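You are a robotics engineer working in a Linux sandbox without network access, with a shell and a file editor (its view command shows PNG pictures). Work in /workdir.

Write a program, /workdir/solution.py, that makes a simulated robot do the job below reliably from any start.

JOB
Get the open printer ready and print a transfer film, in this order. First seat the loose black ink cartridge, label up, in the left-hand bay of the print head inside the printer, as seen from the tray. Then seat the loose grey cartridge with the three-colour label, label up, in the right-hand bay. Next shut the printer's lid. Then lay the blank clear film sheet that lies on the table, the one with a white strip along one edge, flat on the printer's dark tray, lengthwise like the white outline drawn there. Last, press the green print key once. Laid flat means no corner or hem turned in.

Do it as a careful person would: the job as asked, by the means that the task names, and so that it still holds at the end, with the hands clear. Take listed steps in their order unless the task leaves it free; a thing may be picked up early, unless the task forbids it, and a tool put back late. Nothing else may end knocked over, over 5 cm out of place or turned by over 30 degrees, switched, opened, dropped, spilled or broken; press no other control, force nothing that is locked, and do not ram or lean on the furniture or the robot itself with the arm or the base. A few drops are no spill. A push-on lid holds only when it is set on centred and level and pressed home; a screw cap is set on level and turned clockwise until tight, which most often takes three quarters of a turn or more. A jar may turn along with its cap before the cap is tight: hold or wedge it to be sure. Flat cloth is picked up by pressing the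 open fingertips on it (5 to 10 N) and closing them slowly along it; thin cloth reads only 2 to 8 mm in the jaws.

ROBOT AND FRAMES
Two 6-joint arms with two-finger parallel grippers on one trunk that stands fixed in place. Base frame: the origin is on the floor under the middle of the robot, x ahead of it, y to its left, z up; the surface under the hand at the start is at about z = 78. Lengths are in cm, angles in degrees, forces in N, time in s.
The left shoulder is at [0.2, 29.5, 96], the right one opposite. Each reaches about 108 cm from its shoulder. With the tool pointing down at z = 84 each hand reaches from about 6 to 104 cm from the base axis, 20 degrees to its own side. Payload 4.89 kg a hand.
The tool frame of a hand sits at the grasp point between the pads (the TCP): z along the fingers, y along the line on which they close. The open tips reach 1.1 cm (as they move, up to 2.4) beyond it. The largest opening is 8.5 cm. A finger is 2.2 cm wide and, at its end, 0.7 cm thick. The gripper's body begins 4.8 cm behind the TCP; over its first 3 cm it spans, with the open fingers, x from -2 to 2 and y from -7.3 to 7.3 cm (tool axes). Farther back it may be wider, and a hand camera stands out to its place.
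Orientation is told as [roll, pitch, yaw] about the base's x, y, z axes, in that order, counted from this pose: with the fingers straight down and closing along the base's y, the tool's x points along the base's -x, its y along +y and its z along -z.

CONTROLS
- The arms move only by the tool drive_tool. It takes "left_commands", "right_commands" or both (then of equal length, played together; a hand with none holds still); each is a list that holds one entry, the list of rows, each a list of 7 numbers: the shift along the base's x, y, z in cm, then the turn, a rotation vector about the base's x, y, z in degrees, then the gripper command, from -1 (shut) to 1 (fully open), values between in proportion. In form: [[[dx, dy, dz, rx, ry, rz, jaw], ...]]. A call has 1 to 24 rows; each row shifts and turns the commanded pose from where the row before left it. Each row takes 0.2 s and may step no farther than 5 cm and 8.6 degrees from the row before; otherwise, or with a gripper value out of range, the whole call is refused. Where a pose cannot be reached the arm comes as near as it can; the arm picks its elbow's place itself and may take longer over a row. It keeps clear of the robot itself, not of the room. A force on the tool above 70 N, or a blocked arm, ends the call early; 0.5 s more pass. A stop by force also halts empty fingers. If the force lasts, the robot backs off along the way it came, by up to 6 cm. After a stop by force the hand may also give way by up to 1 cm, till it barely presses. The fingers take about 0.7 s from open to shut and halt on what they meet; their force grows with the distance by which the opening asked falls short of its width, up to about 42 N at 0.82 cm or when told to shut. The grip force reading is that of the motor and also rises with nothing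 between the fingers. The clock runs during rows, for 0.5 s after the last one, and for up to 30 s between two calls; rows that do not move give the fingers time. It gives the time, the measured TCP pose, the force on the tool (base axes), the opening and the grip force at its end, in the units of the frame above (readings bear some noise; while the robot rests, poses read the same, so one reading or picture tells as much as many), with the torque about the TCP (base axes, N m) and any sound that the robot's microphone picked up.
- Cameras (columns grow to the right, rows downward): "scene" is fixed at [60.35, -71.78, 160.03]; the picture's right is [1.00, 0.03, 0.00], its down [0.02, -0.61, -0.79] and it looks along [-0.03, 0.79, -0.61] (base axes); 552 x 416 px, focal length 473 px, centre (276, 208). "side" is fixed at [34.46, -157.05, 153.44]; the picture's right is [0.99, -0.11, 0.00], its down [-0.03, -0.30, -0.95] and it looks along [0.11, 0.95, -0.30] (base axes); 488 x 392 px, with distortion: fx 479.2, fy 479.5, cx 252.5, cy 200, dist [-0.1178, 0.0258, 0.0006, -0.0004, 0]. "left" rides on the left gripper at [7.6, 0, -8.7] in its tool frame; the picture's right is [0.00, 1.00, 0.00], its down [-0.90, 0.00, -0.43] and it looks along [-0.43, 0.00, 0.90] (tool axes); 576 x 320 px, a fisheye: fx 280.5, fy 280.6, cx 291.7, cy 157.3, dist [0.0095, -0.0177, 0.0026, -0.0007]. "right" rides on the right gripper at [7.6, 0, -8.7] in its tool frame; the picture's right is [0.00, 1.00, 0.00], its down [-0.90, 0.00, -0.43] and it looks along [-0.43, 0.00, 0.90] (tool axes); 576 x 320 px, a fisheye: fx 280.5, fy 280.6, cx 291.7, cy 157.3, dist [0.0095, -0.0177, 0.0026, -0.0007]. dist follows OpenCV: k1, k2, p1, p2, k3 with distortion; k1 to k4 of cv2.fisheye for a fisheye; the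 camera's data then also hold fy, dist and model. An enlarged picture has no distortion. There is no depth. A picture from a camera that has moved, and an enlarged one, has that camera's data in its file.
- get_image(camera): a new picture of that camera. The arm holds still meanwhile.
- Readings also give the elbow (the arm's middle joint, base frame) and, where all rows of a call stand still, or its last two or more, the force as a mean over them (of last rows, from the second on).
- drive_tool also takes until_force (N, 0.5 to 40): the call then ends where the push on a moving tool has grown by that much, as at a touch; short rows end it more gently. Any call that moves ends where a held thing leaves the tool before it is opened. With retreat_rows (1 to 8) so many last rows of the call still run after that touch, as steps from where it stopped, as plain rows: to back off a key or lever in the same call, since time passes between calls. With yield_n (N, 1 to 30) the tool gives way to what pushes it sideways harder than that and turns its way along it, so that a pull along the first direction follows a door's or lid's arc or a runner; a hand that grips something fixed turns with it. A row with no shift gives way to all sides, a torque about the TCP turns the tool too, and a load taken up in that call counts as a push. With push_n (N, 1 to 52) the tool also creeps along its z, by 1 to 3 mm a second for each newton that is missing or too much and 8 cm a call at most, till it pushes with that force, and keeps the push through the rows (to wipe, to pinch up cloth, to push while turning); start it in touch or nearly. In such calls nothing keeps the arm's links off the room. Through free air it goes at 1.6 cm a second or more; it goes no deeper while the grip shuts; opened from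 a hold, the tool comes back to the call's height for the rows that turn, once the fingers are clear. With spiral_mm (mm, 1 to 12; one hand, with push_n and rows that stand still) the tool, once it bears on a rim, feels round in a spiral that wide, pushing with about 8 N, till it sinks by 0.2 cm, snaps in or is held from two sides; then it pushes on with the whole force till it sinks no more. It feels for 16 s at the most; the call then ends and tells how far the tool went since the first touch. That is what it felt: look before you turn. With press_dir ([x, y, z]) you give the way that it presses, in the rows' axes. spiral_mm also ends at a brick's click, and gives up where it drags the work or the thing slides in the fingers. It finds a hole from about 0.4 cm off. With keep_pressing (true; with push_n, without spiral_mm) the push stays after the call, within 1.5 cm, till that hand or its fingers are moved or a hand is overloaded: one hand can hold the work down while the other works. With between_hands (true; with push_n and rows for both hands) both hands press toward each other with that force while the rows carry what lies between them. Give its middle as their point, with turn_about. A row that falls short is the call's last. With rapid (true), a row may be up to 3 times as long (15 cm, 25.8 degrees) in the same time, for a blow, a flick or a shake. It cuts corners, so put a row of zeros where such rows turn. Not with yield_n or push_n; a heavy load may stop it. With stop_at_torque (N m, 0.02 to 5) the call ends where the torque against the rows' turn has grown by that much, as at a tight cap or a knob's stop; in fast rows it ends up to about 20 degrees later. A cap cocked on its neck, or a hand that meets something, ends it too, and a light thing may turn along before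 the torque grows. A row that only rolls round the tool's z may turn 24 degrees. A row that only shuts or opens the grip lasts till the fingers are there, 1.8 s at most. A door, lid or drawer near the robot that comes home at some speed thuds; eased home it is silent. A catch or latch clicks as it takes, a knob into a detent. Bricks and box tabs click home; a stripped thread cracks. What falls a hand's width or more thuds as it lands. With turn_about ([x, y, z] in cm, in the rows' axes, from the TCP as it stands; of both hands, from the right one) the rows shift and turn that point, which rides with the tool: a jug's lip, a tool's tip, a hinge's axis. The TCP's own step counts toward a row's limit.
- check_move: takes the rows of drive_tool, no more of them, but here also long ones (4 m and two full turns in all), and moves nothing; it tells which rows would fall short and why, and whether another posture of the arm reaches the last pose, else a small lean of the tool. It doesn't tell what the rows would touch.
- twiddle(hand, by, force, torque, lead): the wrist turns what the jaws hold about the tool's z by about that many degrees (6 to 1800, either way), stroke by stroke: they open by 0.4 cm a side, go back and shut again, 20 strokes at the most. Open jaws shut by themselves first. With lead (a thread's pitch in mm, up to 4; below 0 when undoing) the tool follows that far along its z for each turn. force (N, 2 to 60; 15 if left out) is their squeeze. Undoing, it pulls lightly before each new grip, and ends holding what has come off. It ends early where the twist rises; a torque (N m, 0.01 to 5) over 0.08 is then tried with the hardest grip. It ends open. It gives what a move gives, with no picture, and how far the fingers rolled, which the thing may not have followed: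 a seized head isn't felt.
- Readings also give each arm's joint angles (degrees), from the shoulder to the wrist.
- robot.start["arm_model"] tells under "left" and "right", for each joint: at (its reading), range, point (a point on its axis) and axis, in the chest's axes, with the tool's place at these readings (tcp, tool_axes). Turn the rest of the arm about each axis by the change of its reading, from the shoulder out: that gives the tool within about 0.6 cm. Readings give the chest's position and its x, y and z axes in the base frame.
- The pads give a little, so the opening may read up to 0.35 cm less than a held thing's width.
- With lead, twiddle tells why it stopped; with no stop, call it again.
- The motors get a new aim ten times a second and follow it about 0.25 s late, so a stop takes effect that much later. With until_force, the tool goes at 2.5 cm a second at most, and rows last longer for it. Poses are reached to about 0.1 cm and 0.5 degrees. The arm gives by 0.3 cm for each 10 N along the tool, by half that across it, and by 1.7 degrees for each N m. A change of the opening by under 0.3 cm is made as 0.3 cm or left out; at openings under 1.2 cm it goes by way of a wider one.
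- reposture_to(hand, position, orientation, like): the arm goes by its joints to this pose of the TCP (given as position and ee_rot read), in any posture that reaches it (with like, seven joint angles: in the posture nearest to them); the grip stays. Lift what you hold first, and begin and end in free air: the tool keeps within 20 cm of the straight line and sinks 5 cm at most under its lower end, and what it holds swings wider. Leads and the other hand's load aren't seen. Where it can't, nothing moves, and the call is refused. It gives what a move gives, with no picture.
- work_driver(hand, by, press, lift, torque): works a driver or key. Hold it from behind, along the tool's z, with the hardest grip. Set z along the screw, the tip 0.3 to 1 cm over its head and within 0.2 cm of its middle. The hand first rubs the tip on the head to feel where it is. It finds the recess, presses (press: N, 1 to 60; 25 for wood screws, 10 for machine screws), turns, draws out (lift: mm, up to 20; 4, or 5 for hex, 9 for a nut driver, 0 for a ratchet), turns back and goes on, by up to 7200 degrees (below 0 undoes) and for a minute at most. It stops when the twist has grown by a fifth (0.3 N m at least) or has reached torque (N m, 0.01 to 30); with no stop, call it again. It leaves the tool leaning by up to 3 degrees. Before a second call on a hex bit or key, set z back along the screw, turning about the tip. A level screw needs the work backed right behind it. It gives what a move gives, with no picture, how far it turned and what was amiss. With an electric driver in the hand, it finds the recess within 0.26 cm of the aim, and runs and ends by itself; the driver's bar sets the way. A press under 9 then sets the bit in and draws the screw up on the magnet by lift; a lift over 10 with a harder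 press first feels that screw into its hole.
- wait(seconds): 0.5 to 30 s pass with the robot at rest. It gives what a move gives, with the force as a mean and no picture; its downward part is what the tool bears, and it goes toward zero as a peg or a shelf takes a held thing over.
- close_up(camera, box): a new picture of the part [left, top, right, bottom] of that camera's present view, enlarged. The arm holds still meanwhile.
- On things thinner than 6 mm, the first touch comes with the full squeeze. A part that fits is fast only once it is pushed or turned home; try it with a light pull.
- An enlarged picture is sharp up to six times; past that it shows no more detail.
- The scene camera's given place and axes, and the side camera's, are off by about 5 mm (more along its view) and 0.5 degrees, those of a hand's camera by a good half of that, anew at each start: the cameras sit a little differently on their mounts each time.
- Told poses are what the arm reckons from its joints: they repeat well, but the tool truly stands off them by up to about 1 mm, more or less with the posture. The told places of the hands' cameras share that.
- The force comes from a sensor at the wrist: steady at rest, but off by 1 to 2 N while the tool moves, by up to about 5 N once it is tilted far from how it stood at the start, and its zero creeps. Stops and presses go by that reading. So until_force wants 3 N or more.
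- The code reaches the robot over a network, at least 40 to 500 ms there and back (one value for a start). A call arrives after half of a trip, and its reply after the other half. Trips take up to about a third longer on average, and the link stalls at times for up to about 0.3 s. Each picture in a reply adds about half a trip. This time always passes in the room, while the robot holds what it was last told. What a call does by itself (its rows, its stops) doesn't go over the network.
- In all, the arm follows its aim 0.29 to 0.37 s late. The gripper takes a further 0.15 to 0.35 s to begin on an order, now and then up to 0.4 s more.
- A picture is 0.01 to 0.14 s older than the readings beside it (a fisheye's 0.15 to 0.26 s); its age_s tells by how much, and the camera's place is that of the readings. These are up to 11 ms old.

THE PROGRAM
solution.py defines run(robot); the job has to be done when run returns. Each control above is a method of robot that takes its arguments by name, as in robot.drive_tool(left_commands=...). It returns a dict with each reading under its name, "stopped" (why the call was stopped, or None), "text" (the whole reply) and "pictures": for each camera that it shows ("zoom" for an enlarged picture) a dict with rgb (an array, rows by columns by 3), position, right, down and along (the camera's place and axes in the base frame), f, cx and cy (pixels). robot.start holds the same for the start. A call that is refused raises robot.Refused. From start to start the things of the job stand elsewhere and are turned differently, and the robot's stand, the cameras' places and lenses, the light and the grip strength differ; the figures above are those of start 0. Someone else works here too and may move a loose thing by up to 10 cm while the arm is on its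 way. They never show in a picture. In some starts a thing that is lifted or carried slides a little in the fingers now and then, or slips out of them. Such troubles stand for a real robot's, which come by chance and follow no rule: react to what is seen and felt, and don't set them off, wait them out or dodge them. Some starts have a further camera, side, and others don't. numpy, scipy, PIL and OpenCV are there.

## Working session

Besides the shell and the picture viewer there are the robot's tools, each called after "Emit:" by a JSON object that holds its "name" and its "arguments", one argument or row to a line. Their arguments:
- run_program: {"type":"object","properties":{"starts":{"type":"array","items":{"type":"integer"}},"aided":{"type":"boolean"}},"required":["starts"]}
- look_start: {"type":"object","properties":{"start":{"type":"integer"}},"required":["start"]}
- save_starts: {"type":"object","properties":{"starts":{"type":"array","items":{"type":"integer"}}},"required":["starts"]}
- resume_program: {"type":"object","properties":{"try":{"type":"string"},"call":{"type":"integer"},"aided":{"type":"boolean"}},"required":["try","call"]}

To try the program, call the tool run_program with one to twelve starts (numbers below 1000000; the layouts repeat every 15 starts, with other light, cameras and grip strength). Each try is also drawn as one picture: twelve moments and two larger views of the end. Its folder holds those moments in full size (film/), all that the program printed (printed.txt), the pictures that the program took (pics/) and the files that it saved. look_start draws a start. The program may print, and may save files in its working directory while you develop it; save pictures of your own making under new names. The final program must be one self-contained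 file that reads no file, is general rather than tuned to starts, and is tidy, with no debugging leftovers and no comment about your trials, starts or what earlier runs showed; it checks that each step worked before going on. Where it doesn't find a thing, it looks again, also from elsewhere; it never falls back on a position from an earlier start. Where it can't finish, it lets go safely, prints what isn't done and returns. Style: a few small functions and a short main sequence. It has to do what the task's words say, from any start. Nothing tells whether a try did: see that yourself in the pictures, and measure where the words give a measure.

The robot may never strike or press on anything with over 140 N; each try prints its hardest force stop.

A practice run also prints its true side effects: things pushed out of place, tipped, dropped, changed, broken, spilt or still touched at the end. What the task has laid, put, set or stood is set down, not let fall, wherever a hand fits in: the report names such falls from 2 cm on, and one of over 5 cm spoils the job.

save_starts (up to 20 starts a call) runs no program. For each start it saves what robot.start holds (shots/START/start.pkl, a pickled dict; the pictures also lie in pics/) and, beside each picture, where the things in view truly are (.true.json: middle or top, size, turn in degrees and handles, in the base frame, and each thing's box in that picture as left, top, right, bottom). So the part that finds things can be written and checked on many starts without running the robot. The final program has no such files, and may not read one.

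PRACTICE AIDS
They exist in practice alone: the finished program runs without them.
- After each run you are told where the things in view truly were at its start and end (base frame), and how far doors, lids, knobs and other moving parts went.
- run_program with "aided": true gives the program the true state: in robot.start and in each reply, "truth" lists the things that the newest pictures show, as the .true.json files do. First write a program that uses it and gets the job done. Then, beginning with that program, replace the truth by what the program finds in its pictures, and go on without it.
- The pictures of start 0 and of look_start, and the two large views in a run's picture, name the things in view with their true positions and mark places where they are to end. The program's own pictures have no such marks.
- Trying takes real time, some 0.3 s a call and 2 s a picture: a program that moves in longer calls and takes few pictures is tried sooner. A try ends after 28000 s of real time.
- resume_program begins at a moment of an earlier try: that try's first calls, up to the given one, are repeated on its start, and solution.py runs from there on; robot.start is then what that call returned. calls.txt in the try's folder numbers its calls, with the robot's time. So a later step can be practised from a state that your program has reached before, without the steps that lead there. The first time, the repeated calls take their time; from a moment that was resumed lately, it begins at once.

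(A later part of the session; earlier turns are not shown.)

Emit:
{"name": "run_program", "arguments": {
  "starts": [67,68,69,70,71,72,73,74,75,76,77,78],
  "aided": false
}}

```text
start 67: the program ran to its end; ended at 410 s after 223 calls; force stops 0; side effects: none; picture: runs/033_start67/film.png
truly, at the start (base frame, cm): black ink cartridge middle [38.4, 34.8, 80.9], turned 7.0 degrees; black cartridge bay top [84.8, 18.0, 84.0], turned -90.0 degrees; colour ink cartridge middle [30.4, 24.2, 80.9], turned -58.0 degrees; colour cartridge bay top [84.8, 11.0, 84.0], turned -90.0 degrees; printer lid middle [96.0, 4.0, 101.8], turned to 105.0 degrees (shut 0.0, open 105.0); blank film middle [30.0, 4.0, 78.0], its own corners [[40.5, -10.9, 78.0], [19.5, -10.9, 78.0], [19.5, 18.8, 78.0], [40.5, 18.8, 78.0]], 100% lying open; printer tray top [63.5, 4.0, 81.5], turned -90.0 degrees; print key middle [57.0, -13.3, 83.1], slid to -0.0 (shut 0.0, open 0.2); power key middle [50.0, -13.3, 83.1], slid to -0.0 (shut 0.0, open 0.2); plant spray bottle trigger middle [71.4, 32.0, 96.0], turned to -0.0 degrees (shut 0.0, open 20.0)
truly, at the end (base frame, cm): black ink cartridge middle [84.8, 18.0, 86.9], turned -90.0 degrees; black cartridge bay top [84.8, 17.9, 84.0], turned -90.0 degrees; colour ink cartridge middle [84.8, 11.0, 86.9], turned -90.0 degrees; colour cartridge bay top [84.8, 10.9, 84.0], turned -90.0 degrees; printer lid middle [85.4, 4.0, 92.4], turned to -0.0 degrees (shut 0.0, open 105.0); blank film middle [63.5, 4.1, 81.5], its own corners [[48.5, -6.2, 81.5], [48.8, 14.8, 81.5], [78.5, 14.4, 81.5], [78.2, -6.6, 81.5]], 100% lying open; printer tray top [63.6, 4.0, 81.5], turned -90.0 degrees; print key middle [57.0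, -13.3, 83.1], slid to -0.0 (shut 0.0, open 0.2); printer tray middle [63.6, 4.0, 81.1], slid to 0.08 (shut 0.0, open 34.8); power key middle [50.0, -13.3, 83.1], slid to -0.0 (shut 0.0, open 0.2); clean key middle [64.0, -13.3, 83.1], slid to -0.0 (shut 0.0, open 0.2); plant spray bottle trigger middle [71.4, 32.0, 96.0], turned to -0.0 degrees (shut 0.0, open 20.0); print head middle [86.8, 14.4, 84.7], slid to 0.04 (shut 0.0, open 21.0); plant spray bottle middle [74.5, 32.0, 89.2], turned 0.0 degrees; dryer switch middle [60.5, -30.5, 83.6], turned to -11.0 degrees (shut -11.0, open 11.0); craft dryer middle [61.5, -30.5, 80.6], turned -90.0 degrees
truly, parts that move: printer lid turns from 0 (shut) to 105 (open) degrees: 105 at the start, -0 to 105 on the way, -0 at the end; print key slides from 0 (shut) to 2 (open) mm: -0 at the start, -0 to 1.3 on the way, -0 at the end; power key slides from 0 (shut) to 2 (open) mm: -0 at the start, -0 to -0 on the way, -0 at the end; plant spray bottle trigger turns from 0 (shut) to 20 (open) degrees: -0 at the start, -0 to -0 on the way, -0 at the end; printer tray slides from 0 (shut) to 348 (open) mm: 0 at the start, 0 to 273.1 on the way, 0.8 at the end; clean key slides from 0 (shut) to 2 (open) mm: -0 at the start, -0 to -0 on the way, -0 at the end; print head slides from 0 (shut) to 210 (open) mm: 0 at the start, 0 to 195.2 on the way, 0.4 at the end; dryer switch turns from -11 (shut) to 11 (open) degrees: -11 at the start, -11 to -11 on the way, -11 at the end
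The film is printed.

start 68: the program ran to its end; ended at 416 s after 224 calls; force stops 0; side effects: none; picture: runs/033_start68/film.png
truly, at the start (base frame, cm): black ink cartridge middle [41.5, 28.3, 80.9], turned -84.0 degrees; black cartridge bay top [84.8, 13.0, 84.0], turned -90.0 degrees; colour ink cartridge middle [34.5, 36.3, 80.9], turned -95.0 degrees; colour cartridge bay top [84.8, 6.0, 84.0], turned -90.0 degrees; printer lid middle [96.0, -1.0, 101.8], turned to 105.0 degrees (shut 0.0, open 105.0); blank film middle [30.0, -1.0, 78.0], its own corners [[40.5, -15.9, 78.0], [19.5, -15.9, 78.0], [19.5, 13.8, 78.0], [40.5, 13.8, 78.0]], 100% lying open; printer tray top [63.5, -1.0, 81.5], turned -90.0 degrees; print key middle [57.0, -18.3, 83.1], slid to -0.0 (shut 0.0, open 0.2); plant spray bottle trigger middle [71.4, 27.0, 96.0], turned to -0.0 degrees (shut 0.0, open 20.0)
truly, at the end (base frame, cm): black ink cartridge middle [84.8, 13.0, 86.9], turned -90.0 degrees; colour ink cartridge middle [84.8, 6.0, 86.9], turned -90.0 degrees; colour cartridge bay top [84.8, 6.0, 84.0], turned -90.0 degrees; printer lid middle [85.4, -1.0, 92.4], turned to -0.0 degrees (shut 0.0, open 105.0); blank film middle [63.4, -1.0, 81.5], its own corners [[48.5, -11.4, 81.5], [48.6, 9.6, 81.5], [78.3, 9.5, 81.5], [78.2, -11.5, 81.5]], 100% lying open; printer tray top [63.6, -1.0, 81.5], turned -90.0 degrees; print key middle [57.0, -18.3, 83.1], slid to -0.0 (shut 0.0, open 0.2); printer tray middle [63.6, -1.0, 81.1], slid to 0.08 (shut 0.0, open 34.8); power key middle [50.0, -18.3, 83.1], slid to -0.0 (shut 0.0, open 0.2); clean key middle [64.0, -18.3, 83.1], slid to -0.0 (shut 0.0, open 0.2); plant spray bottle trigger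 middle [71.4, 27.0, 96.0], turned to -0.0 degrees (shut 0.0, open 20.0); print head middle [86.8, 9.5, 84.7], slid to 0.0 (shut 0.0, open 21.0); plant spray bottle middle [74.5, 27.0, 89.2], turned 0.0 degrees; dryer switch middle [60.5, -35.5, 83.6], turned to -11.0 degrees (shut -11.0, open 11.0); craft dryer middle [61.5, -35.5, 80.6], turned -90.0 degrees
truly, parts that move: printer lid turns from 0 (shut) to 105 (open) degrees: 105 at the start, -0 to 105 on the way, -0 at the end; print key slides from 0 (shut) to 2 (open) mm: -0 at the start, -0 to 1.3 on the way, -0 at the end; plant spray bottle trigger turns from 0 (shut) to 20 (open) degrees: -0 at the start, -0 to -0 on the way, -0 at the end; printer tray slides from 0 (shut) to 348 (open) mm: 0 at the start, 0 to 275.2 on the way, 0.8 at the end; clean key slides from 0 (shut) to 2 (open) mm: -0 at the start, -0 to -0 on the way, -0 at the end; power key slides from 0 (shut) to 2 (open) mm: -0 at the start, -0 to -0 on the way, -0 at the end; print head slides from 0 (shut) to 210 (open) mm: 0 at the start, 0 to 207.8 on the way, 0 at the end; dryer switch turns from -11 (shut) to 11 (open) degrees: -11 at the start, -11 to -11 on the way, -11 at the end
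The film is printed.

start 69: the program ran to its end; ended at 442 s after 212 calls; force stops 0; side effects: none; picture: runs/033_start69/film.png
truly, at the start (base frame, cm): black ink cartridge middle [38.9, 30.7, 80.9], turned 93.0 degrees; black cartridge bay top [84.8, 13.0, 84.0], turned -90.0 degrees; colour ink cartridge middle [36.9, 22.9, 80.9], turned -158.0 degrees; colour cartridge bay top [84.8, 6.0, 84.0], turned -90.0 degrees; printer lid middle [96.0, -1.0, 101.8], turned to 105.0 degrees (shut 0.0, open 105.0); blank film middle [30.0, -1.0, 78.0], its own corners [[40.5, -15.9, 78.0], [19.5, -15.9, 78.0], [19.5, 13.8, 78.0], [40.5, 13.8, 78.0]], 100% lying open; printer tray top [63.5, -1.0, 81.5], turned -90.0 degrees; print key middle [57.0, -18.3, 83.1], slid to -0.0 (shut 0.0, open 0.2)
truly, at the end (base frame, cm): black ink cartridge middle [84.8, 13.0, 86.9], turned -90.0 degrees; black cartridge bay top [84.8, 12.9, 84.0], turned -90.0 degrees; colour ink cartridge middle [84.9, 6.0, 86.9], turned -90.0 degrees; colour cartridge bay top [84.8, 5.9, 84.0], turned -90.0 degrees; printer lid middle [85.4, -1.0, 92.4], turned to -0.0 degrees (shut 0.0, open 105.0); blank film middle [64.0, -1.2, 81.5], its own corners [[49.1, -11.6, 81.5], [49.2, 9.4, 81.5], [78.9, 9.3, 81.5], [78.8, -11.7, 81.5]], 100% lying open; printer tray top [63.6, -1.0, 81.5], turned -90.0 degrees; print key middle [57.0, -18.3, 83.1], slid to -0.0 (shut 0.0, open 0.2); printer tray middle [63.6, -1.0, 81.1], slid to 0.07 (shut 0.0, open 34.8); power key middle [50.0, -18.3, 83.1], slid to -0.0 (shut 0.0, open 0.2); clean key middle [64.0, -18.3, 83.1], slid to -0.0 (shut 0.0, open 0.2); plant spray bottle trigger middle [71.4, 27.0, 96.0], turned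 to -0.0 degrees (shut 0.0, open 20.0); plant spray bottle middle [74.5, 27.0, 89.2], turned 0.0 degrees; print head middle [86.8, 9.4, 84.7], slid to 0.04 (shut 0.0, open 21.0); dryer switch middle [60.5, -35.5, 83.6], turned to -11.0 degrees (shut -11.0, open 11.0); craft dryer middle [61.5, -35.5, 80.6], turned -90.0 degrees
truly, parts that move: printer lid turns from 0 (shut) to 105 (open) degrees: 105 at the start, -0 to 105 on the way, -0 at the end; print key slides from 0 (shut) to 2 (open) mm: -0 at the start, -0 to 1.3 on the way, -0 at the end; plant spray bottle trigger turns from 0 (shut) to 20 (open) degrees: -0 at the start, -0 to -0 on the way, -0 at the end; printer tray slides from 0 (shut) to 348 (open) mm: 0 at the start, 0 to 282.7 on the way, 0.7 at the end; clean key slides from 0 (shut) to 2 (open) mm: -0 at the start, -0 to -0 on the way, -0 at the end; power key slides from 0 (shut) to 2 (open) mm: -0 at the start, -0 to -0 on the way, -0 at the end; print head slides from 0 (shut) to 210 (open) mm: 0 at the start, 0 to 209.1 on the way, 0.4 at the end; dryer switch turns from -11 (shut) to 11 (open) degrees: -11 at the start, -11 to -11 on the way, -11 at the end
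The film is printed.

start 70: the program ran to its end; ended at 452 s after 221 calls; force stops 0; side effects: none; picture: runs/033_start70/film.png
truly, at the start (base frame, cm): black ink cartridge middle [45.7, 34.9, 80.9], turned 90.0 degrees; black cartridge bay top [89.8, 18.0, 84.0], turned -90.0 degrees; colour ink cartridge middle [42.7, 47.6, 80.9], turned -16.0 degrees; colour cartridge bay top [89.8, 11.0, 84.0], turned -90.0 degrees; printer lid middle [101.0, 4.0, 101.8], turned to 105.0 degrees (shut 0.0, open 105.0); blank film middle [35.0, 4.0, 78.0], its own corners [[45.5, -10.9, 78.0], [24.5, -10.9, 78.0], [24.5, 18.8, 78.0], [45.5, 18.8, 78.0]], 100% lying open; printer tray top [68.5, 4.0, 81.5], turned -90.0 degrees; print key middle [62.0, -13.3, 83.1], slid to -0.0 (shut 0.0, open 0.2); power key middle [55.0, -13.3, 83.1], slid to -0.0 (shut 0.0, open 0.2); clean key middle [69.0, -13.3, 83.1], slid to -0.0 (shut 0.0, open 0.2)
truly, at the end (base frame, cm): black ink cartridge middle [89.9, 18.0, 86.9], turned -90.0 degrees; black cartridge bay top [89.8, 18.0, 84.0], turned -90.0 degrees; colour ink cartridge middle [89.8, 11.0, 86.9], turned -90.0 degrees; colour cartridge bay top [89.8, 11.0, 84.0], turned -90.0 degrees; printer lid middle [90.4, 4.0, 92.4], turned to -0.0 degrees (shut 0.0, open 105.0); blank film middle [68.6, 4.1, 81.5], its own corners [[53.7, -6.4, 81.5], [53.8, 14.6, 81.5], [83.5, 14.5, 81.5], [83.4, -6.5, 81.5]], 100% lying open; printer tray top [68.6, 4.0, 81.5], turned -90.0 degrees; print key middle [62.0, -13.3, 83.1], slid to -0.0 (shut 0.0, open 0.2); printer tray middle [68.6, 4.0, 81.1], slid to 0.06 (shut 0.0, open 34.8); power key middle [55.0, -13.3, 83.1], slid to -0.0 (shut 0.0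, open 0.2); clean key middle [69.0, -13.3, 83.1], slid to -0.0 (shut 0.0, open 0.2); plant spray bottle trigger middle [76.4, 32.0, 96.0], turned to -0.0 degrees (shut 0.0, open 20.0); print head middle [91.8, 14.5, 84.7], slid to 0.02 (shut 0.0, open 21.0); plant spray bottle middle [79.5, 32.0, 89.2], turned 0.0 degrees; dryer switch middle [65.5, -30.5, 83.6], turned to -11.0 degrees (shut -11.0, open 11.0); craft dryer middle [66.5, -30.5, 80.6], turned -90.0 degrees
truly, parts that move: printer lid turns from 0 (shut) to 105 (open) degrees: 105 at the start, -0 to 105 on the way, -0 at the end; print key slides from 0 (shut) to 2 (open) mm: -0 at the start, -0 to 1.3 on the way, -0 at the end; power key slides from 0 (shut) to 2 (open) mm: -0 at the start, -0 to -0 on the way, -0 at the end; clean key slides from 0 (shut) to 2 (open) mm: -0 at the start, -0 to -0 on the way, -0 at the end; printer tray slides from 0 (shut) to 348 (open) mm: 0 at the start, 0 to 274.8 on the way, 0.6 at the end; plant spray bottle trigger turns from 0 (shut) to 20 (open) degrees: -0 at the start, -0 to -0 on the way, -0 at the end; print head slides from 0 (shut) to 210 (open) mm: 0 at the start, 0 to 209.3 on the way, 0.2 at the end; dryer switch turns from -11 (shut) to 11 (open) degrees: -11 at the start, -11 to -11 on the way, -11 at the end
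The film is printed.

start 71: the program ran to its end; ended at 487 s after 252 calls; force stops 0; side effects: none; picture: runs/033_start71/film.png
truly, at the start (base frame, cm): black ink cartridge middle [41.1, 34.8, 80.9], turned 141.0 degrees; black cartridge bay top [84.8, 18.0, 84.0], turned -90.0 degrees; colour ink cartridge middle [33.8, 19.3, 80.9], turned -128.0 degrees; colour cartridge bay top [84.8, 11.0, 84.0], turned -90.0 degrees; printer lid middle [96.0, 4.0, 101.8], turned to 105.0 degrees (shut 0.0, open 105.0); blank film middle [30.0, 3.9, 78.0], its own corners [[40.5, -10.9, 78.0], [19.5, -10.9, 78.0], [19.5, 18.8, 78.0], [40.5, 18.8, 78.0]], 100% lying open; printer tray top [63.5, 4.0, 81.5], turned -90.0 degrees; print key middle [57.0, -13.3, 83.1], slid to -0.0 (shut 0.0, open 0.2); plant spray bottle trigger middle [71.4, 32.0, 96.0], turned to -0.0 degrees (shut 0.0, open 20.0); power key middle [50.0, -13.3, 83.1], slid to -0.0 (shut 0.0, open 0.2)
truly, at the end (base frame, cm): black ink cartridge middle [84.8, 17.9, 86.9], turned -90.0 degrees; black cartridge bay top [84.8, 18.0, 84.0], turned -90.0 degrees; colour ink cartridge middle [84.8, 11.0, 86.9], turned -90.0 degrees; colour cartridge bay top [84.8, 11.0, 84.0], turned -90.0 degrees; printer lid middle [85.4, 4.0, 92.4], turned to -0.0 degrees (shut 0.0, open 105.0); blank film middle [63.6, 3.9, 81.5], its own corners [[49.0, -6.9, 81.5], [48.5, 14.1, 81.5], [78.2, 14.7, 81.5], [78.7, -6.3, 81.5]], 100% lying open; printer tray top [63.6, 4.0, 81.5], turned -90.0 degrees; print key middle [57.0, -13.3, 83.1], slid to -0.0 (shut 0.0, open 0.2); printer tray middle [63.6, 4.0, 81.1], slid to 0.05 (shut 0.0, open 34.8); power key middle [50.0, -13.3, 83.1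], slid to -0.0 (shut 0.0, open 0.2); clean key middle [64.0, -13.3, 83.1], slid to -0.0 (shut 0.0, open 0.2); plant spray bottle trigger middle [71.4, 32.0, 96.0], turned to -0.0 degrees (shut 0.0, open 20.0); plant spray bottle middle [74.5, 32.0, 89.2], turned 0.0 degrees; print head middle [86.8, 14.5, 84.7], slid to 0.02 (shut 0.0, open 21.0); dryer switch middle [60.5, -30.5, 83.6], turned to -11.0 degrees (shut -11.0, open 11.0); craft dryer middle [61.5, -30.5, 80.6], turned -90.0 degrees
truly, parts that move: printer lid turns from 0 (shut) to 105 (open) degrees: 105 at the start, -0 to 105 on the way, -0 at the end; print key slides from 0 (shut) to 2 (open) mm: -0 at the start, -0 to 1.4 on the way, -0 at the end; plant spray bottle trigger turns from 0 (shut) to 20 (open) degrees: -0 at the start, -0 to -0 on the way, -0 at the end; power key slides from 0 (shut) to 2 (open) mm: -0 at the start, -0 to -0 on the way, -0 at the end; printer tray slides from 0 (shut) to 348 (open) mm: 0 at the start, 0 to 283 on the way, 0.5 at the end; clean key slides from 0 (shut) to 2 (open) mm: -0 at the start, -0 to -0 on the way, -0 at the end; print head slides from 0 (shut) to 210 (open) mm: 0 at the start, 0 to 209.8 on the way, 0.2 at the end; dryer switch turns from -11 (shut) to 11 (open) degrees: -11 at the start, -11 to -11 on the way, -11 at the end
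seat_cartridge: the hand was stopped: stopped in row 6 (left hand): the held thing left the tool; the commanded pose is now the measured one
The film is printed.

start 72: the program ran to its end; ended at 889 s after 421 calls; force stops 0; side effects: none; picture: runs/033_start72/film.png
truly, at the start (base frame, cm): black ink cartridge middle [40.4, 32.1, 80.9], turned -135.0 degrees; black cartridge bay top [84.8, 13.0, 84.0], turned -90.0 degrees; colour ink cartridge middle [30.5, 37.4, 80.9], turned 24.0 degrees; colour cartridge bay top [84.8, 6.0, 84.0], turned -90.0 degrees; printer lid middle [96.0, -1.0, 101.8], turned to 105.0 degrees (shut 0.0, open 105.0); blank film middle [30.0, -1.0, 78.0], its own corners [[40.5, -15.9, 78.0], [19.5, -15.9, 78.0], [19.5, 13.8, 78.0], [40.5, 13.8, 78.0]], 100% lying open; printer tray top [63.5, -1.0, 81.5], turned -90.0 degrees; print key middle [57.0, -18.3, 83.1], slid to -0.0 (shut 0.0, open 0.2)
truly, at the end (base frame, cm): black ink cartridge middle [84.8, 13.0, 86.9], turned -90.0 degrees; colour ink cartridge middle [84.9, 5.9, 86.9], turned -90.0 degrees; colour cartridge bay top [84.8, 6.0, 84.0], turned -90.0 degrees; printer lid middle [85.4, -1.0, 92.4], turned to -0.0 degrees (shut 0.0, open 105.0); blank film middle [63.5, -1.1, 81.5], its own corners [[48.7, -11.7, 81.5], [48.5, 9.3, 81.5], [78.2, 9.5, 81.5], [78.4, -11.5, 81.5]], 100% lying open; printer tray top [63.6, -1.0, 81.5], turned -90.0 degrees; print key middle [57.0, -18.3, 83.1], slid to -0.0 (shut 0.0, open 0.2); printer tray middle [63.6, -1.0, 81.1], slid to 0.06 (shut 0.0, open 34.8); power key middle [50.0, -18.3, 83.1], slid to -0.0 (shut 0.0, open 0.2); clean key middle [64.0, -18.3, 83.1], slid to -0.0 (shut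 0.0, open 0.2); plant spray bottle trigger middle [71.4, 27.0, 96.0], turned to -0.0 degrees (shut 0.0, open 20.0); plant spray bottle middle [74.5, 27.0, 89.2], turned 0.0 degrees; print head middle [86.8, 9.4, 84.7], slid to 0.03 (shut 0.0, open 21.0); dryer switch middle [60.5, -35.5, 83.6], turned to -11.0 degrees (shut -11.0, open 11.0); craft dryer middle [61.5, -35.5, 80.6], turned -90.0 degrees
truly, parts that move: printer lid turns from 0 (shut) to 105 (open) degrees: 105 at the start, -0 to 105 on the way, -0 at the end; print key slides from 0 (shut) to 2 (open) mm: -0 at the start, -0 to 1.4 on the way, -0 at the end; plant spray bottle trigger turns from 0 (shut) to 20 (open) degrees: -0 at the start, -0 to -0 on the way, -0 at the end; printer tray slides from 0 (shut) to 348 (open) mm: 0 at the start, 0 to 277.8 on the way, 0.6 at the end; clean key slides from 0 (shut) to 2 (open) mm: -0 at the start, -0 to -0 on the way, -0 at the end; power key slides from 0 (shut) to 2 (open) mm: -0 at the start, -0 to -0 on the way, -0 at the end; print head slides from 0 (shut) to 210 (open) mm: 0 at the start, 0 to 209.8 on the way, 0.3 at the end; dryer switch turns from -11 (shut) to 11 (open) degrees: -11 at the start, -11 to -11 on the way, -11 at the end
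seat_cartridge: the hand was stopped: stopped in row 9 (left hand): the held thing left the tool; the commanded pose is now the measured one
seat_cartridge: the hand was stopped: stopped in row 11 (left hand): the held thing left the tool; the commanded pose is now the measured one
seat_cartridge: the hand was stopped: stopped in row 3 (left hand): the held thing left the tool; the commanded pose is now the measured one
seat_cartridge: the hand was stopped: stopped in row 13 (left hand): the held thing left the tool; the commanded pose is now the measured one
The film is printed.

start 73: the program ran to its end; ended at 460 s after 222 calls; force stops 0; side effects: none; picture: runs/033_start73/film.png
truly, at the start (base frame, cm): black ink cartridge middle [46.3, 30.1, 80.9], turned -138.0 degrees; black cartridge bay top [89.8, 13.0, 84.0], turned -90.0 degrees; colour ink cartridge middle [44.7, 37.9, 80.9], turned 104.0 degrees; colour cartridge bay top [89.8, 6.0, 84.0], turned -90.0 degrees; printer lid middle [101.0, -1.0, 101.8], turned to 105.0 degrees (shut 0.0, open 105.0); blank film middle [35.0, -1.0, 78.0], its own corners [[45.5, -15.9, 78.0], [24.5, -15.9, 78.0], [24.5, 13.8, 78.0], [45.5, 13.8, 78.0]], 100% lying open; printer tray top [68.5, -1.0, 81.5], turned -90.0 degrees; print key middle [62.0, -18.3, 83.1], slid to -0.0 (shut 0.0, open 0.2); power key middle [55.0, -18.3, 83.1], slid to -0.0 (shut 0.0, open 0.2); plant spray bottle trigger middle [76.4, 27.0, 96.0], turned to -0.0 degrees (shut 0.0, open 20.0)
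truly, at the end (base frame, cm): black ink cartridge middle [89.8, 12.9, 86.9], turned -90.0 degrees; colour ink cartridge middle [89.8, 6.0, 86.9], turned -90.0 degrees; colour cartridge bay top [89.8, 5.9, 84.0], turned -90.0 degrees; printer lid middle [90.4, -1.0, 92.4], turned to -0.0 degrees (shut 0.0, open 105.0); blank film middle [68.6, -1.1, 81.5], its own corners [[53.8, -11.8, 81.5], [53.6, 9.2, 81.5], [83.3, 9.5, 81.5], [83.5, -11.5, 81.5]], 100% lying open; printer tray top [68.6, -1.0, 81.5], turned -90.0 degrees; print key middle [62.0, -18.3, 83.1], slid to -0.0 (shut 0.0, open 0.2); printer tray middle [68.6, -1.0, 81.1], slid to 0.06 (shut 0.0, open 34.8); power key middle [55.0, -18.3, 83.1], slid to -0.0 (shut 0.0, open 0.2); clean key middle [69.0, -18.3, 83.1], slid to -0.0 (shut 0.0, open 0.2); plant spray bottle trigger middle [76.4, 27.0, 96.0], turned to -0.0 degrees (shut 0.0, open 20.0); print head middle [91.8, 9.4, 84.7], slid to 0.04 (shut 0.0, open 21.0); plant spray bottle middle [79.5, 27.0, 89.2], turned 0.0 degrees; dryer switch middle [65.5, -35.5, 83.6], turned to -11.0 degrees (shut -11.0, open 11.0); craft dryer middle [66.5, -35.5, 80.6], turned -90.0 degrees
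truly, parts that move: printer lid turns from 0 (shut) to 105 (open) degrees: 105 at the start, -0 to 105 on the way, -0 at the end; print key slides from 0 (shut) to 2 (open) mm: -0 at the start, -0 to 1.3 on the way, -0 at the end; power key slides from 0 (shut) to 2 (open) mm: -0 at the start, -0 to -0 on the way, -0 at the end; plant spray bottle trigger turns from 0 (shut) to 20 (open) degrees: -0 at the start, -0 to -0 on the way, -0 at the end; printer tray slides from 0 (shut) to 348 (open) mm: 0 at the start, 0 to 284.3 on the way, 0.6 at the end; clean key slides from 0 (shut) to 2 (open) mm: -0 at the start, -0 to -0 on the way, -0 at the end; print head slides from 0 (shut) to 210 (open) mm: 0 at the start, 0 to 209.8 on the way, 0.4 at the end; dryer switch turns from -11 (shut) to 11 (open) degrees: -11 at the start, -11 to -11 on the way, -11 at the end
The film is printed.

start 74: the program ran to its end; ended at 453 s after 226 calls; force stops 0; side effects: none; picture: runs/033_start74/film.png
truly, at the start (base frame, cm): black ink cartridge middle [30.2, 16.5, 80.9], turned 104.0 degrees; black cartridge bay top [84.8, 13.0, 84.0], turned -90.0 degrees; colour ink cartridge middle [28.3, 33.1, 80.9], turned 90.0 degrees; colour cartridge bay top [84.8, 6.0, 84.0], turned -90.0 degrees; printer lid middle [96.0, -1.0, 101.8], turned to 105.0 degrees (shut 0.0, open 105.0); blank film middle [30.0, -1.0, 78.0], its own corners [[40.5, -15.9, 78.0], [19.5, -15.9, 78.0], [19.5, 13.8, 78.0], [40.5, 13.8, 78.0]], 100% lying open; printer tray top [63.5, -1.0, 81.5], turned -90.0 degrees; print key middle [57.0, -18.3, 83.1], slid to -0.0 (shut 0.0, open 0.2); plant spray bottle trigger middle [71.4, 27.0, 96.0], turned to -0.0 degrees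 (shut 0.0, open 20.0)
truly, at the end (base frame, cm): black ink cartridge middle [84.7, 13.1, 86.9], turned -90.0 degrees; colour ink cartridge middle [84.8, 6.1, 86.9], turned -90.0 degrees; colour cartridge bay top [84.8, 6.0, 84.0], turned -90.0 degrees; printer lid middle [85.4, -1.0, 92.4], turned to -0.0 degrees (shut 0.0, open 105.0); blank film middle [63.5, -1.1, 81.5], its own corners [[48.7, -11.7, 81.5], [48.6, 9.3, 81.5], [78.3, 9.5, 81.5], [78.4, -11.5, 81.5]], 100% lying open; printer tray top [63.6, -1.0, 81.5], turned -90.0 degrees; print key middle [57.0, -18.3, 83.1], slid to -0.0 (shut 0.0, open 0.2); printer tray middle [63.6, -1.0, 81.1], slid to 0.07 (shut 0.0, open 34.8); power key middle [50.0, -18.3, 83.1], slid to -0.0 (shut 0.0, open 0.2); clean key middle [64.0, -18.3, 83.1], slid to -0.0 (shut 0.0, open 0.2); plant spray bottle trigger middle [71.4, 27.0, 96.0], turned to -0.0 degrees (shut 0.0, open 20.0); print head middle [86.8, 9.5, 84.7], slid to 0.0 (shut 0.0, open 21.0); plant spray bottle middle [74.5, 27.0, 89.2], turned 0.0 degrees; dryer switch middle [60.5, -35.5, 83.6], turned to -11.0 degrees (shut -11.0, open 11.0); craft dryer middle [61.5, -35.5, 80.6], turned -90.0 degrees
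truly, parts that move: printer lid turns from 0 (shut) to 105 (open) degrees: 105 at the start, -0 to 105 on the way, -0 at the end; print key slides from 0 (shut) to 2 (open) mm: -0 at the start, -0 to 1.4 on the way, -0 at the end; plant spray bottle trigger turns from 0 (shut) to 20 (open) degrees: -0 at the start, -0 to -0 on the way, -0 at the end; printer tray slides from 0 (shut) to 348 (open) mm: 0 at the start, 0 to 270.9 on the way, 0.7 at the end; clean key slides from 0 (shut) to 2 (open) mm: -0 at the start, -0 to -0 on the way, -0 at the end; power key slides from 0 (shut) to 2 (open) mm: -0 at the start, -0 to -0 on the way, -0 at the end; print head slides from 0 (shut) to 210 (open) mm: 0 at the start, 0 to 209.3 on the way, 0 at the end; dryer switch turns from -11 (shut) to 11 (open) degrees: -11 at the start, -11 to -11 on the way, -11 at the end
The film is printed.

start 75: the program ran to its end; ended at 426 s after 223 calls; force stops 0; side effects: none; picture: runs/033_start75/film.png
truly, at the start (base frame, cm): black ink cartridge middle [42.1, 19.0, 80.9], turned -81.0 degrees; black cartridge bay top [84.8, 13.0, 84.0], turned -90.0 degrees; colour ink cartridge middle [29.2, 29.9, 80.9], turned -144.0 degrees; colour cartridge bay top [84.8, 6.0, 84.0], turned -90.0 degrees; printer lid middle [96.0, -1.0, 101.8], turned to 105.0 degrees (shut 0.0, open 105.0); blank film middle [30.0, -1.0, 78.0], its own corners [[40.5, -15.9, 78.0], [19.5, -15.9, 78.0], [19.5, 13.8, 78.0], [40.5, 13.8, 78.0]], 100% lying open; printer tray top [63.5, -1.0, 81.5], turned -90.0 degrees; print key middle [57.0, -18.3, 83.1], slid to -0.0 (shut 0.0, open 0.2)
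truly, at the end (base frame, cm): black ink cartridge middle [84.9, 13.0, 86.9], turned -90.0 degrees; black cartridge bay top [84.8, 12.9, 84.0], turned -90.0 degrees; colour ink cartridge middle [84.9, 6.0, 86.9], turned -90.0 degrees; colour cartridge bay top [84.8, 5.9, 84.0], turned -90.0 degrees; printer lid middle [85.4, -1.0, 92.4], turned to -0.0 degrees (shut 0.0, open 105.0); blank film middle [63.6, -1.0, 81.5], its own corners [[48.8, -11.5, 81.5], [48.8, 9.5, 81.5], [78.5, 9.5, 81.5], [78.5, -11.5, 81.5]], 100% lying open; printer tray top [63.6, -1.0, 81.5], turned -90.0 degrees; print key middle [57.0, -18.3, 83.1], slid to -0.0 (shut 0.0, open 0.2); printer tray middle [63.6, -1.0, 81.1], slid to 0.07 (shut 0.0, open 34.8); power key middle [50.0, -18.3, 83.1], slid to -0.0 (shut 0.0, open 0.2); clean key middle [64.0, -18.3, 83.1], slid to -0.0 (shut 0.0, open 0.2); plant spray bottle trigger middle [71.4, 27.0, 96.0], turned to -0.0 degrees (shut 0.0, open 20.0); plant spray bottle middle [74.5, 27.0, 89.2], turned 0.0 degrees; print head middle [86.8, 9.4, 84.7], slid to 0.04 (shut 0.0, open 21.0); dryer switch middle [60.5, -35.5, 83.6], turned to -11.0 degrees (shut -11.0, open 11.0); craft dryer middle [61.5, -35.5, 80.6], turned -90.0 degrees
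truly, parts that move: printer lid turns from 0 (shut) to 105 (open) degrees: 105 at the start, -0 to 105 on the way, -0 at the end; print key slides from 0 (shut) to 2 (open) mm: -0 at the start, -0 to 1.3 on the way, -0 at the end; plant spray bottle trigger turns from 0 (shut) to 20 (open) degrees: -0 at the start, -0 to -0 on the way, -0 at the end; printer tray slides from 0 (shut) to 348 (open) mm: 0 at the start, 0 to 283.9 on the way, 0.7 at the end; clean key slides from 0 (shut) to 2 (open) mm: -0 at the start, -0 to -0 on the way, -0 at the end; power key slides from 0 (shut) to 2 (open) mm: -0 at the start, -0 to -0 on the way, -0 at the end; print head slides from 0 (shut) to 210 (open) mm: 0 at the start, 0 to 209.8 on the way, 0.4 at the end; dryer switch turns from -11 (shut) to 11 (open) degrees: -11 at the start, -11 to -11 on the way, -11 at the end
The film is printed.

start 76: the program ran to its end; ended at 443 s after 219 calls; force stops 0; side effects: none; picture: runs/033_start76/film.png
truly, at the start (base frame, cm): black ink cartridge middle [39.4, 27.3, 80.9], turned -1.0 degrees; black cartridge bay top [84.8, 13.0, 84.0], turned -90.0 degrees; colour ink cartridge middle [30.7, 26.3, 80.9], turned -120.0 degrees; colour cartridge bay top [84.8, 6.0, 84.0], turned -90.0 degrees; printer lid middle [96.0, -1.0, 101.8], turned to 105.0 degrees (shut 0.0, open 105.0); blank film middle [30.0, -1.0, 78.0], its own corners [[40.5, -15.8, 78.0], [19.5, -15.8, 78.0], [19.5, 13.8, 78.0], [40.5, 13.8, 78.0]], 100% lying open; printer tray top [63.5, -1.0, 81.5], turned -90.0 degrees; print key middle [57.0, -18.2, 83.1], slid to -0.0 (shut 0.0, open 0.2)
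truly, at the end (base frame, cm): black ink cartridge middle [84.9, 13.1, 86.9], turned -90.0 degrees; colour ink cartridge middle [84.8, 6.1, 86.9], turned -90.0 degrees; colour cartridge bay top [84.8, 6.0, 84.0], turned -90.0 degrees; printer lid middle [85.4, -1.0, 92.4], turned to -0.0 degrees (shut 0.0, open 105.0); blank film middle [63.5, -1.1, 81.5], its own corners [[48.6, -11.6, 81.5], [48.6, 9.4, 81.5], [78.3, 9.4, 81.5], [78.3, -11.6, 81.5]], 100% lying open; printer tray top [63.6, -1.0, 81.5], turned -90.0 degrees; print key middle [57.0, -18.2, 83.1], slid to -0.0 (shut 0.0, open 0.2); printer tray middle [63.6, -1.0, 81.1], slid to 0.06 (shut 0.0, open 34.8); power key middle [50.0, -18.2, 83.1], slid to -0.0 (shut 0.0, open 0.2); clean key middle [64.0, -18.2, 83.1], slid to -0.0 (shut 0.0, open 0.2); plant spray bottle trigger middle [71.4, 27.0, 96.0], turned to -0.0 degrees (shut 0.0, open 20.0); print head middle [86.8, 9.5, 84.7], slid to 0.02 (shut 0.0, open 21.0); plant spray bottle middle [74.5, 27.0, 89.2], turned 0.0 degrees; dryer switch middle [60.5, -35.5, 83.6], turned to -11.0 degrees (shut -11.0, open 11.0); craft dryer middle [61.5, -35.5, 80.6], turned -90.0 degrees
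truly, parts that move: printer lid turns from 0 (shut) to 105 (open) degrees: 105 at the start, -0 to 105 on the way, -0 at the end; print key slides from 0 (shut) to 2 (open) mm: -0 at the start, -0 to 1.4 on the way, -0 at the end; plant spray bottle trigger turns from 0 (shut) to 20 (open) degrees: -0 at the start, -0 to -0 on the way, -0 at the end; printer tray slides from 0 (shut) to 348 (open) mm: 0 at the start, 0 to 272.5 on the way, 0.6 at the end; clean key slides from 0 (shut) to 2 (open) mm: -0 at the start, -0 to -0 on the way, -0 at the end; power key slides from 0 (shut) to 2 (open) mm: -0 at the start, -0 to -0 on the way, -0 at the end; print head slides from 0 (shut) to 210 (open) mm: 0 at the start, 0 to 209.8 on the way, 0.2 at the end; dryer switch turns from -11 (shut) to 11 (open) degrees: -11 at the start, -11 to -11 on the way, -11 at the end
The film is printed.

start 77: the program ran to its end; ended at 462 s after 209 calls; force stops 0; side effects: none; picture: runs/033_start77/film.png
truly, at the start (base frame, cm): black ink cartridge middle [40.1, 35.0, 80.9], turned -22.0 degrees; black cartridge bay top [84.8, 13.0, 84.0], turned -90.0 degrees; colour ink cartridge middle [36.1, 16.7, 80.9], turned -33.0 degrees; colour cartridge bay top [84.8, 6.0, 84.0], turned -90.0 degrees; printer lid middle [96.0, -1.0, 101.8], turned to 105.0 degrees (shut 0.0, open 105.0); blank film middle [30.0, -1.0, 78.0], its own corners [[40.5, -15.9, 78.0], [19.5, -15.9, 78.0], [19.5, 13.8, 78.0], [40.5, 13.8, 78.0]], 100% lying open; printer tray top [63.5, -1.0, 81.5], turned -90.0 degrees; print key middle [57.0, -18.3, 83.1], slid to -0.0 (shut 0.0, open 0.2); power key middle [50.0, -18.3, 83.1], slid to -0.0 (shut 0.0, open 0.2);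 plant spray bottle trigger middle [71.4, 27.0, 96.0], turned to -0.0 degrees (shut 0.0, open 20.0)
truly, at the end (base frame, cm): black ink cartridge middle [84.8, 12.9, 86.9], turned -90.0 degrees; black cartridge bay top [84.8, 13.0, 84.0], turned -90.0 degrees; colour ink cartridge middle [84.8, 6.0, 86.9], turned -90.0 degrees; colour cartridge bay top [84.8, 6.0, 84.0], turned -90.0 degrees; printer lid middle [85.4, -1.0, 92.4], turned to -0.0 degrees (shut 0.0, open 105.0); blank film middle [63.3, -1.0, 81.5], its own corners [[48.4, -11.5, 81.5], [48.4, 9.5, 81.5], [78.1, 9.4, 81.5], [78.1, -11.6, 81.5]], 100% lying open; printer tray top [63.6, -1.0, 81.5], turned -90.0 degrees; print key middle [57.0, -18.3, 83.1], slid to -0.0 (shut 0.0, open 0.2); printer tray middle [63.6, -1.0, 81.1], slid to 0.08 (shut 0.0, open 34.8); power key middle [50.0, -18.3, 83.1], slid to -0.0 (shut 0.0, open 0.2); clean key middle [64.0, -18.3, 83.1], slid to -0.0 (shut 0.0, open 0.2); plant spray bottle trigger middle [71.4, 27.0, 96.0], turned to -0.0 degrees (shut 0.0, open 20.0); plant spray bottle middle [74.5, 27.0, 89.2], turned 0.0 degrees; print head middle [86.8, 9.5, 84.7], slid to 0.02 (shut 0.0, open 21.0); dryer switch middle [60.5, -35.5, 83.6], turned to -11.0 degrees (shut -11.0, open 11.0); craft dryer middle [61.5, -35.5, 80.6], turned -90.0 degrees
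truly, parts that move: printer lid turns from 0 (shut) to 105 (open) degrees: 105 at the start, -0 to 105 on the way, -0 at the end; print key slides from 0 (shut) to 2 (open) mm: -0 at the start, -0 to 1.3 on the way, -0 at the end; power key slides from 0 (shut) to 2 (open) mm: -0 at the start, -0 to -0 on the way, -0 at the end; plant spray bottle trigger turns from 0 (shut) to 20 (open) degrees: -0 at the start, -0 to -0 on the way, -0 at the end; printer tray slides from 0 (shut) to 348 (open) mm: 0 at the start, 0 to 280.9 on the way, 0.8 at the end; clean key slides from 0 (shut) to 2 (open) mm: -0 at the start, -0 to -0 on the way, -0 at the end; print head slides from 0 (shut) to 210 (open) mm: 0 at the start, 0 to 209.8 on the way, 0.2 at the end; dryer switch turns from -11 (shut) to 11 (open) degrees: -11 at the start, -11 to -11 on the way, -11 at the end
The film is printed.

start 78: the program ran to its end; ended at 437 s after 223 calls; force stops 0; side effects: none; picture: runs/033_start78/film.png
truly, at the start (base frame, cm): black ink cartridge middle [39.3, 17.4, 80.9], turned 171.0 degrees; black cartridge bay top [84.8, 13.0, 84.0], turned -90.0 degrees; colour ink cartridge middle [33.0, 37.3, 80.9], turned -112.0 degrees; colour cartridge bay top [84.8, 6.0, 84.0], turned -90.0 degrees; printer lid middle [96.0, -1.0, 101.8], turned to 105.0 degrees (shut 0.0, open 105.0); blank film middle [30.0, -1.0, 78.0], its own corners [[40.5, -15.8, 78.0], [19.5, -15.8, 78.0], [19.5, 13.8, 78.0], [40.5, 13.8, 78.0]], 100% lying open; printer tray top [63.5, -1.0, 81.5], turned -90.0 degrees; print key middle [57.0, -18.2, 83.1], slid to -0.0 (shut 0.0, open 0.2); power key middle [50.0, -18.2, 83.1], slid to -0.0 (shut 0.0, open 0.2)
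truly, at the end (base frame, cm): black ink cartridge middle [84.8, 13.1, 86.9], turned -90.0 degrees; colour ink cartridge middle [84.8, 6.1, 86.9], turned -90.0 degrees; colour cartridge bay top [84.8, 6.0, 84.0], turned -90.0 degrees; printer lid middle [85.4, -1.0, 92.4], turned to -0.0 degrees (shut 0.0, open 105.0); blank film middle [63.5, -0.9, 81.5], its own corners [[48.6, -11.4, 81.5], [48.7, 9.6, 81.5], [78.4, 9.5, 81.5], [78.3, -11.5, 81.6]], 100% lying open; printer tray top [63.6, -1.0, 81.5], turned -90.0 degrees; print key middle [57.0, -18.2, 83.1], slid to -0.0 (shut 0.0, open 0.2); printer tray middle [63.6, -1.0, 81.1], slid to 0.07 (shut 0.0, open 34.8); power key middle [50.0, -18.2, 83.1], slid to -0.0 (shut 0.0, open 0.2); clean key middle [64.0, -18.2, 83.1], slid to -0.0 (shut 0.0, open 0.2); plant spray bottle trigger middle [71.4, 27.0, 96.0], turned to -0.0 degrees (shut 0.0, open 20.0); plant spray bottle middle [74.5, 27.0, 89.2], turned 0.0 degrees; print head middle [86.8, 9.5, 84.7], slid to 0.0 (shut 0.0, open 21.0); dryer switch middle [60.5, -35.5, 83.6], turned to -11.0 degrees (shut -11.0, open 11.0); craft dryer middle [61.5, -35.5, 80.6], turned -90.0 degrees
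truly, parts that move: printer lid turns from 0 (shut) to 105 (open) degrees: 105 at the start, -0 to 105 on the way, -0 at the end; print key slides from 0 (shut) to 2 (open) mm: -0 at the start, -0 to 1.3 on the way, -0 at the end; power key slides from 0 (shut) to 2 (open) mm: -0 at the start, -0 to -0 on the way, -0 at the end; plant spray bottle trigger turns from 0 (shut) to 20 (open) degrees: -0 at the start, -0 to -0 on the way, -0 at the end; printer tray slides from 0 (shut) to 348 (open) mm: 0 at the start, 0 to 270.7 on the way, 0.7 at the end; clean key slides from 0 (shut) to 2 (open) mm: -0 at the start, -0 to -0 on the way, -0 at the end; print head slides from 0 (shut) to 210 (open) mm: 0 at the start, 0 to 209.7 on the way, 0 at the end; dryer switch turns from -11 (shut) to 11 (open) degrees: -11 at the start, -11 to -11 on the way, -11 at the end
The film is printed.
```

View /workdir/runs/033_start72/film.png

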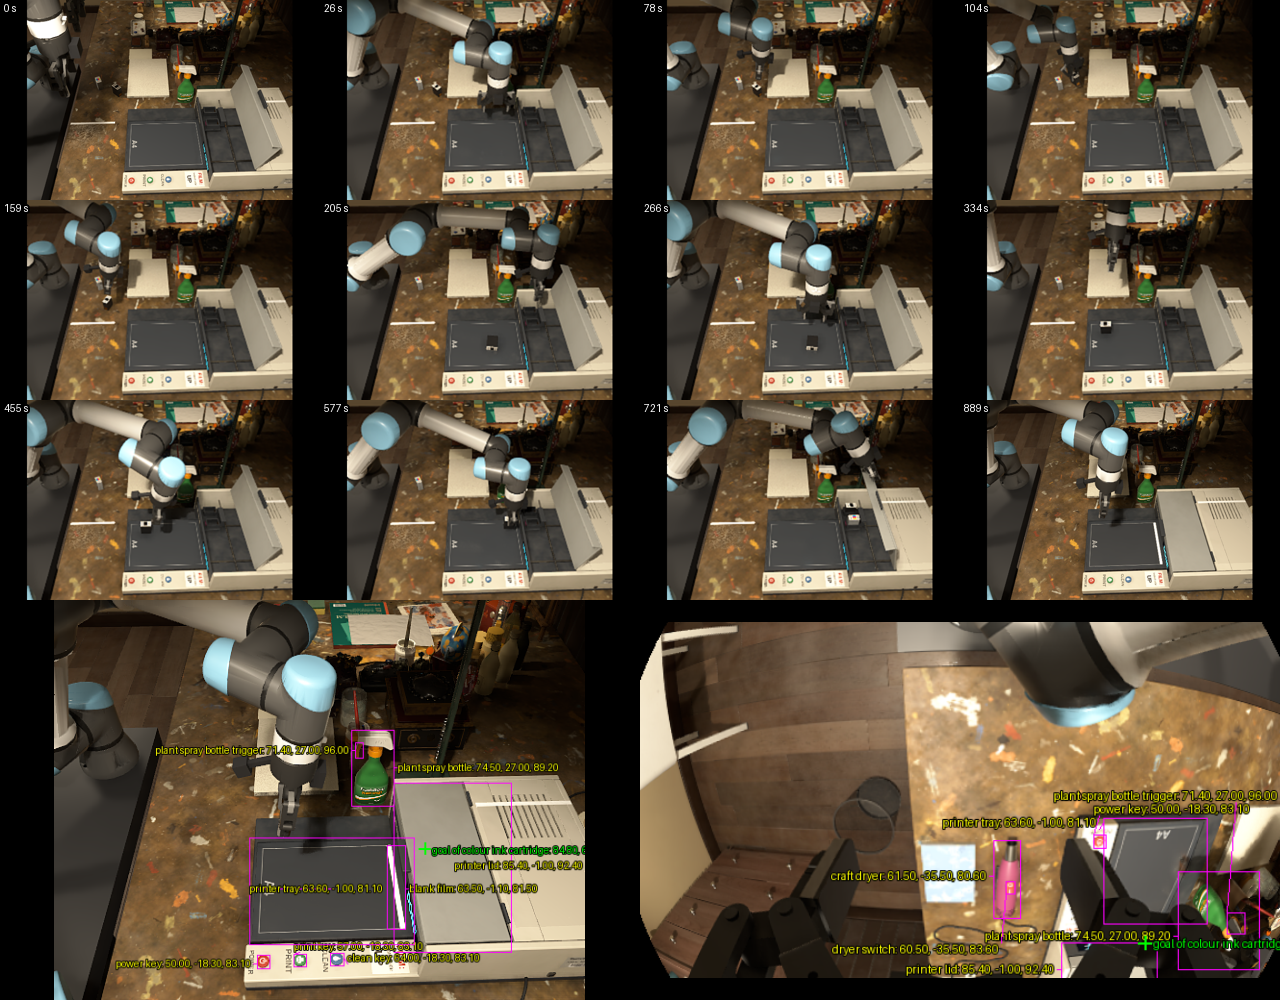

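```bash
cd /workdir && ls runs/033_start72 && cat runs/033_start72/printed.txt | head -30 && cat runs/033_start71/printed.txt | head
```

```text
calls.txt
film
film.png
pics
printed.txt
solution.py
seat_cartridge: the hand was stopped: stopped in row 9 (left hand): the held thing left the tool; the commanded pose is now the measured one
seat_cartridge: the hand was stopped: stopped in row 11 (left hand): the held thing left the tool; the commanded pose is now the measured one
seat_cartridge: the hand was stopped: stopped in row 3 (left hand): the held thing left the tool; the commanded pose is now the measured one
seat_cartridge: the hand was stopped: stopped in row 13 (left hand): the held thing left the tool; the commanded pose is now the measured one
The film is printed.
seat_cartridge: the hand was stopped: stopped in row 6 (left hand): the held thing left the tool; the commanded pose is now the measured one
The film is printed.
```

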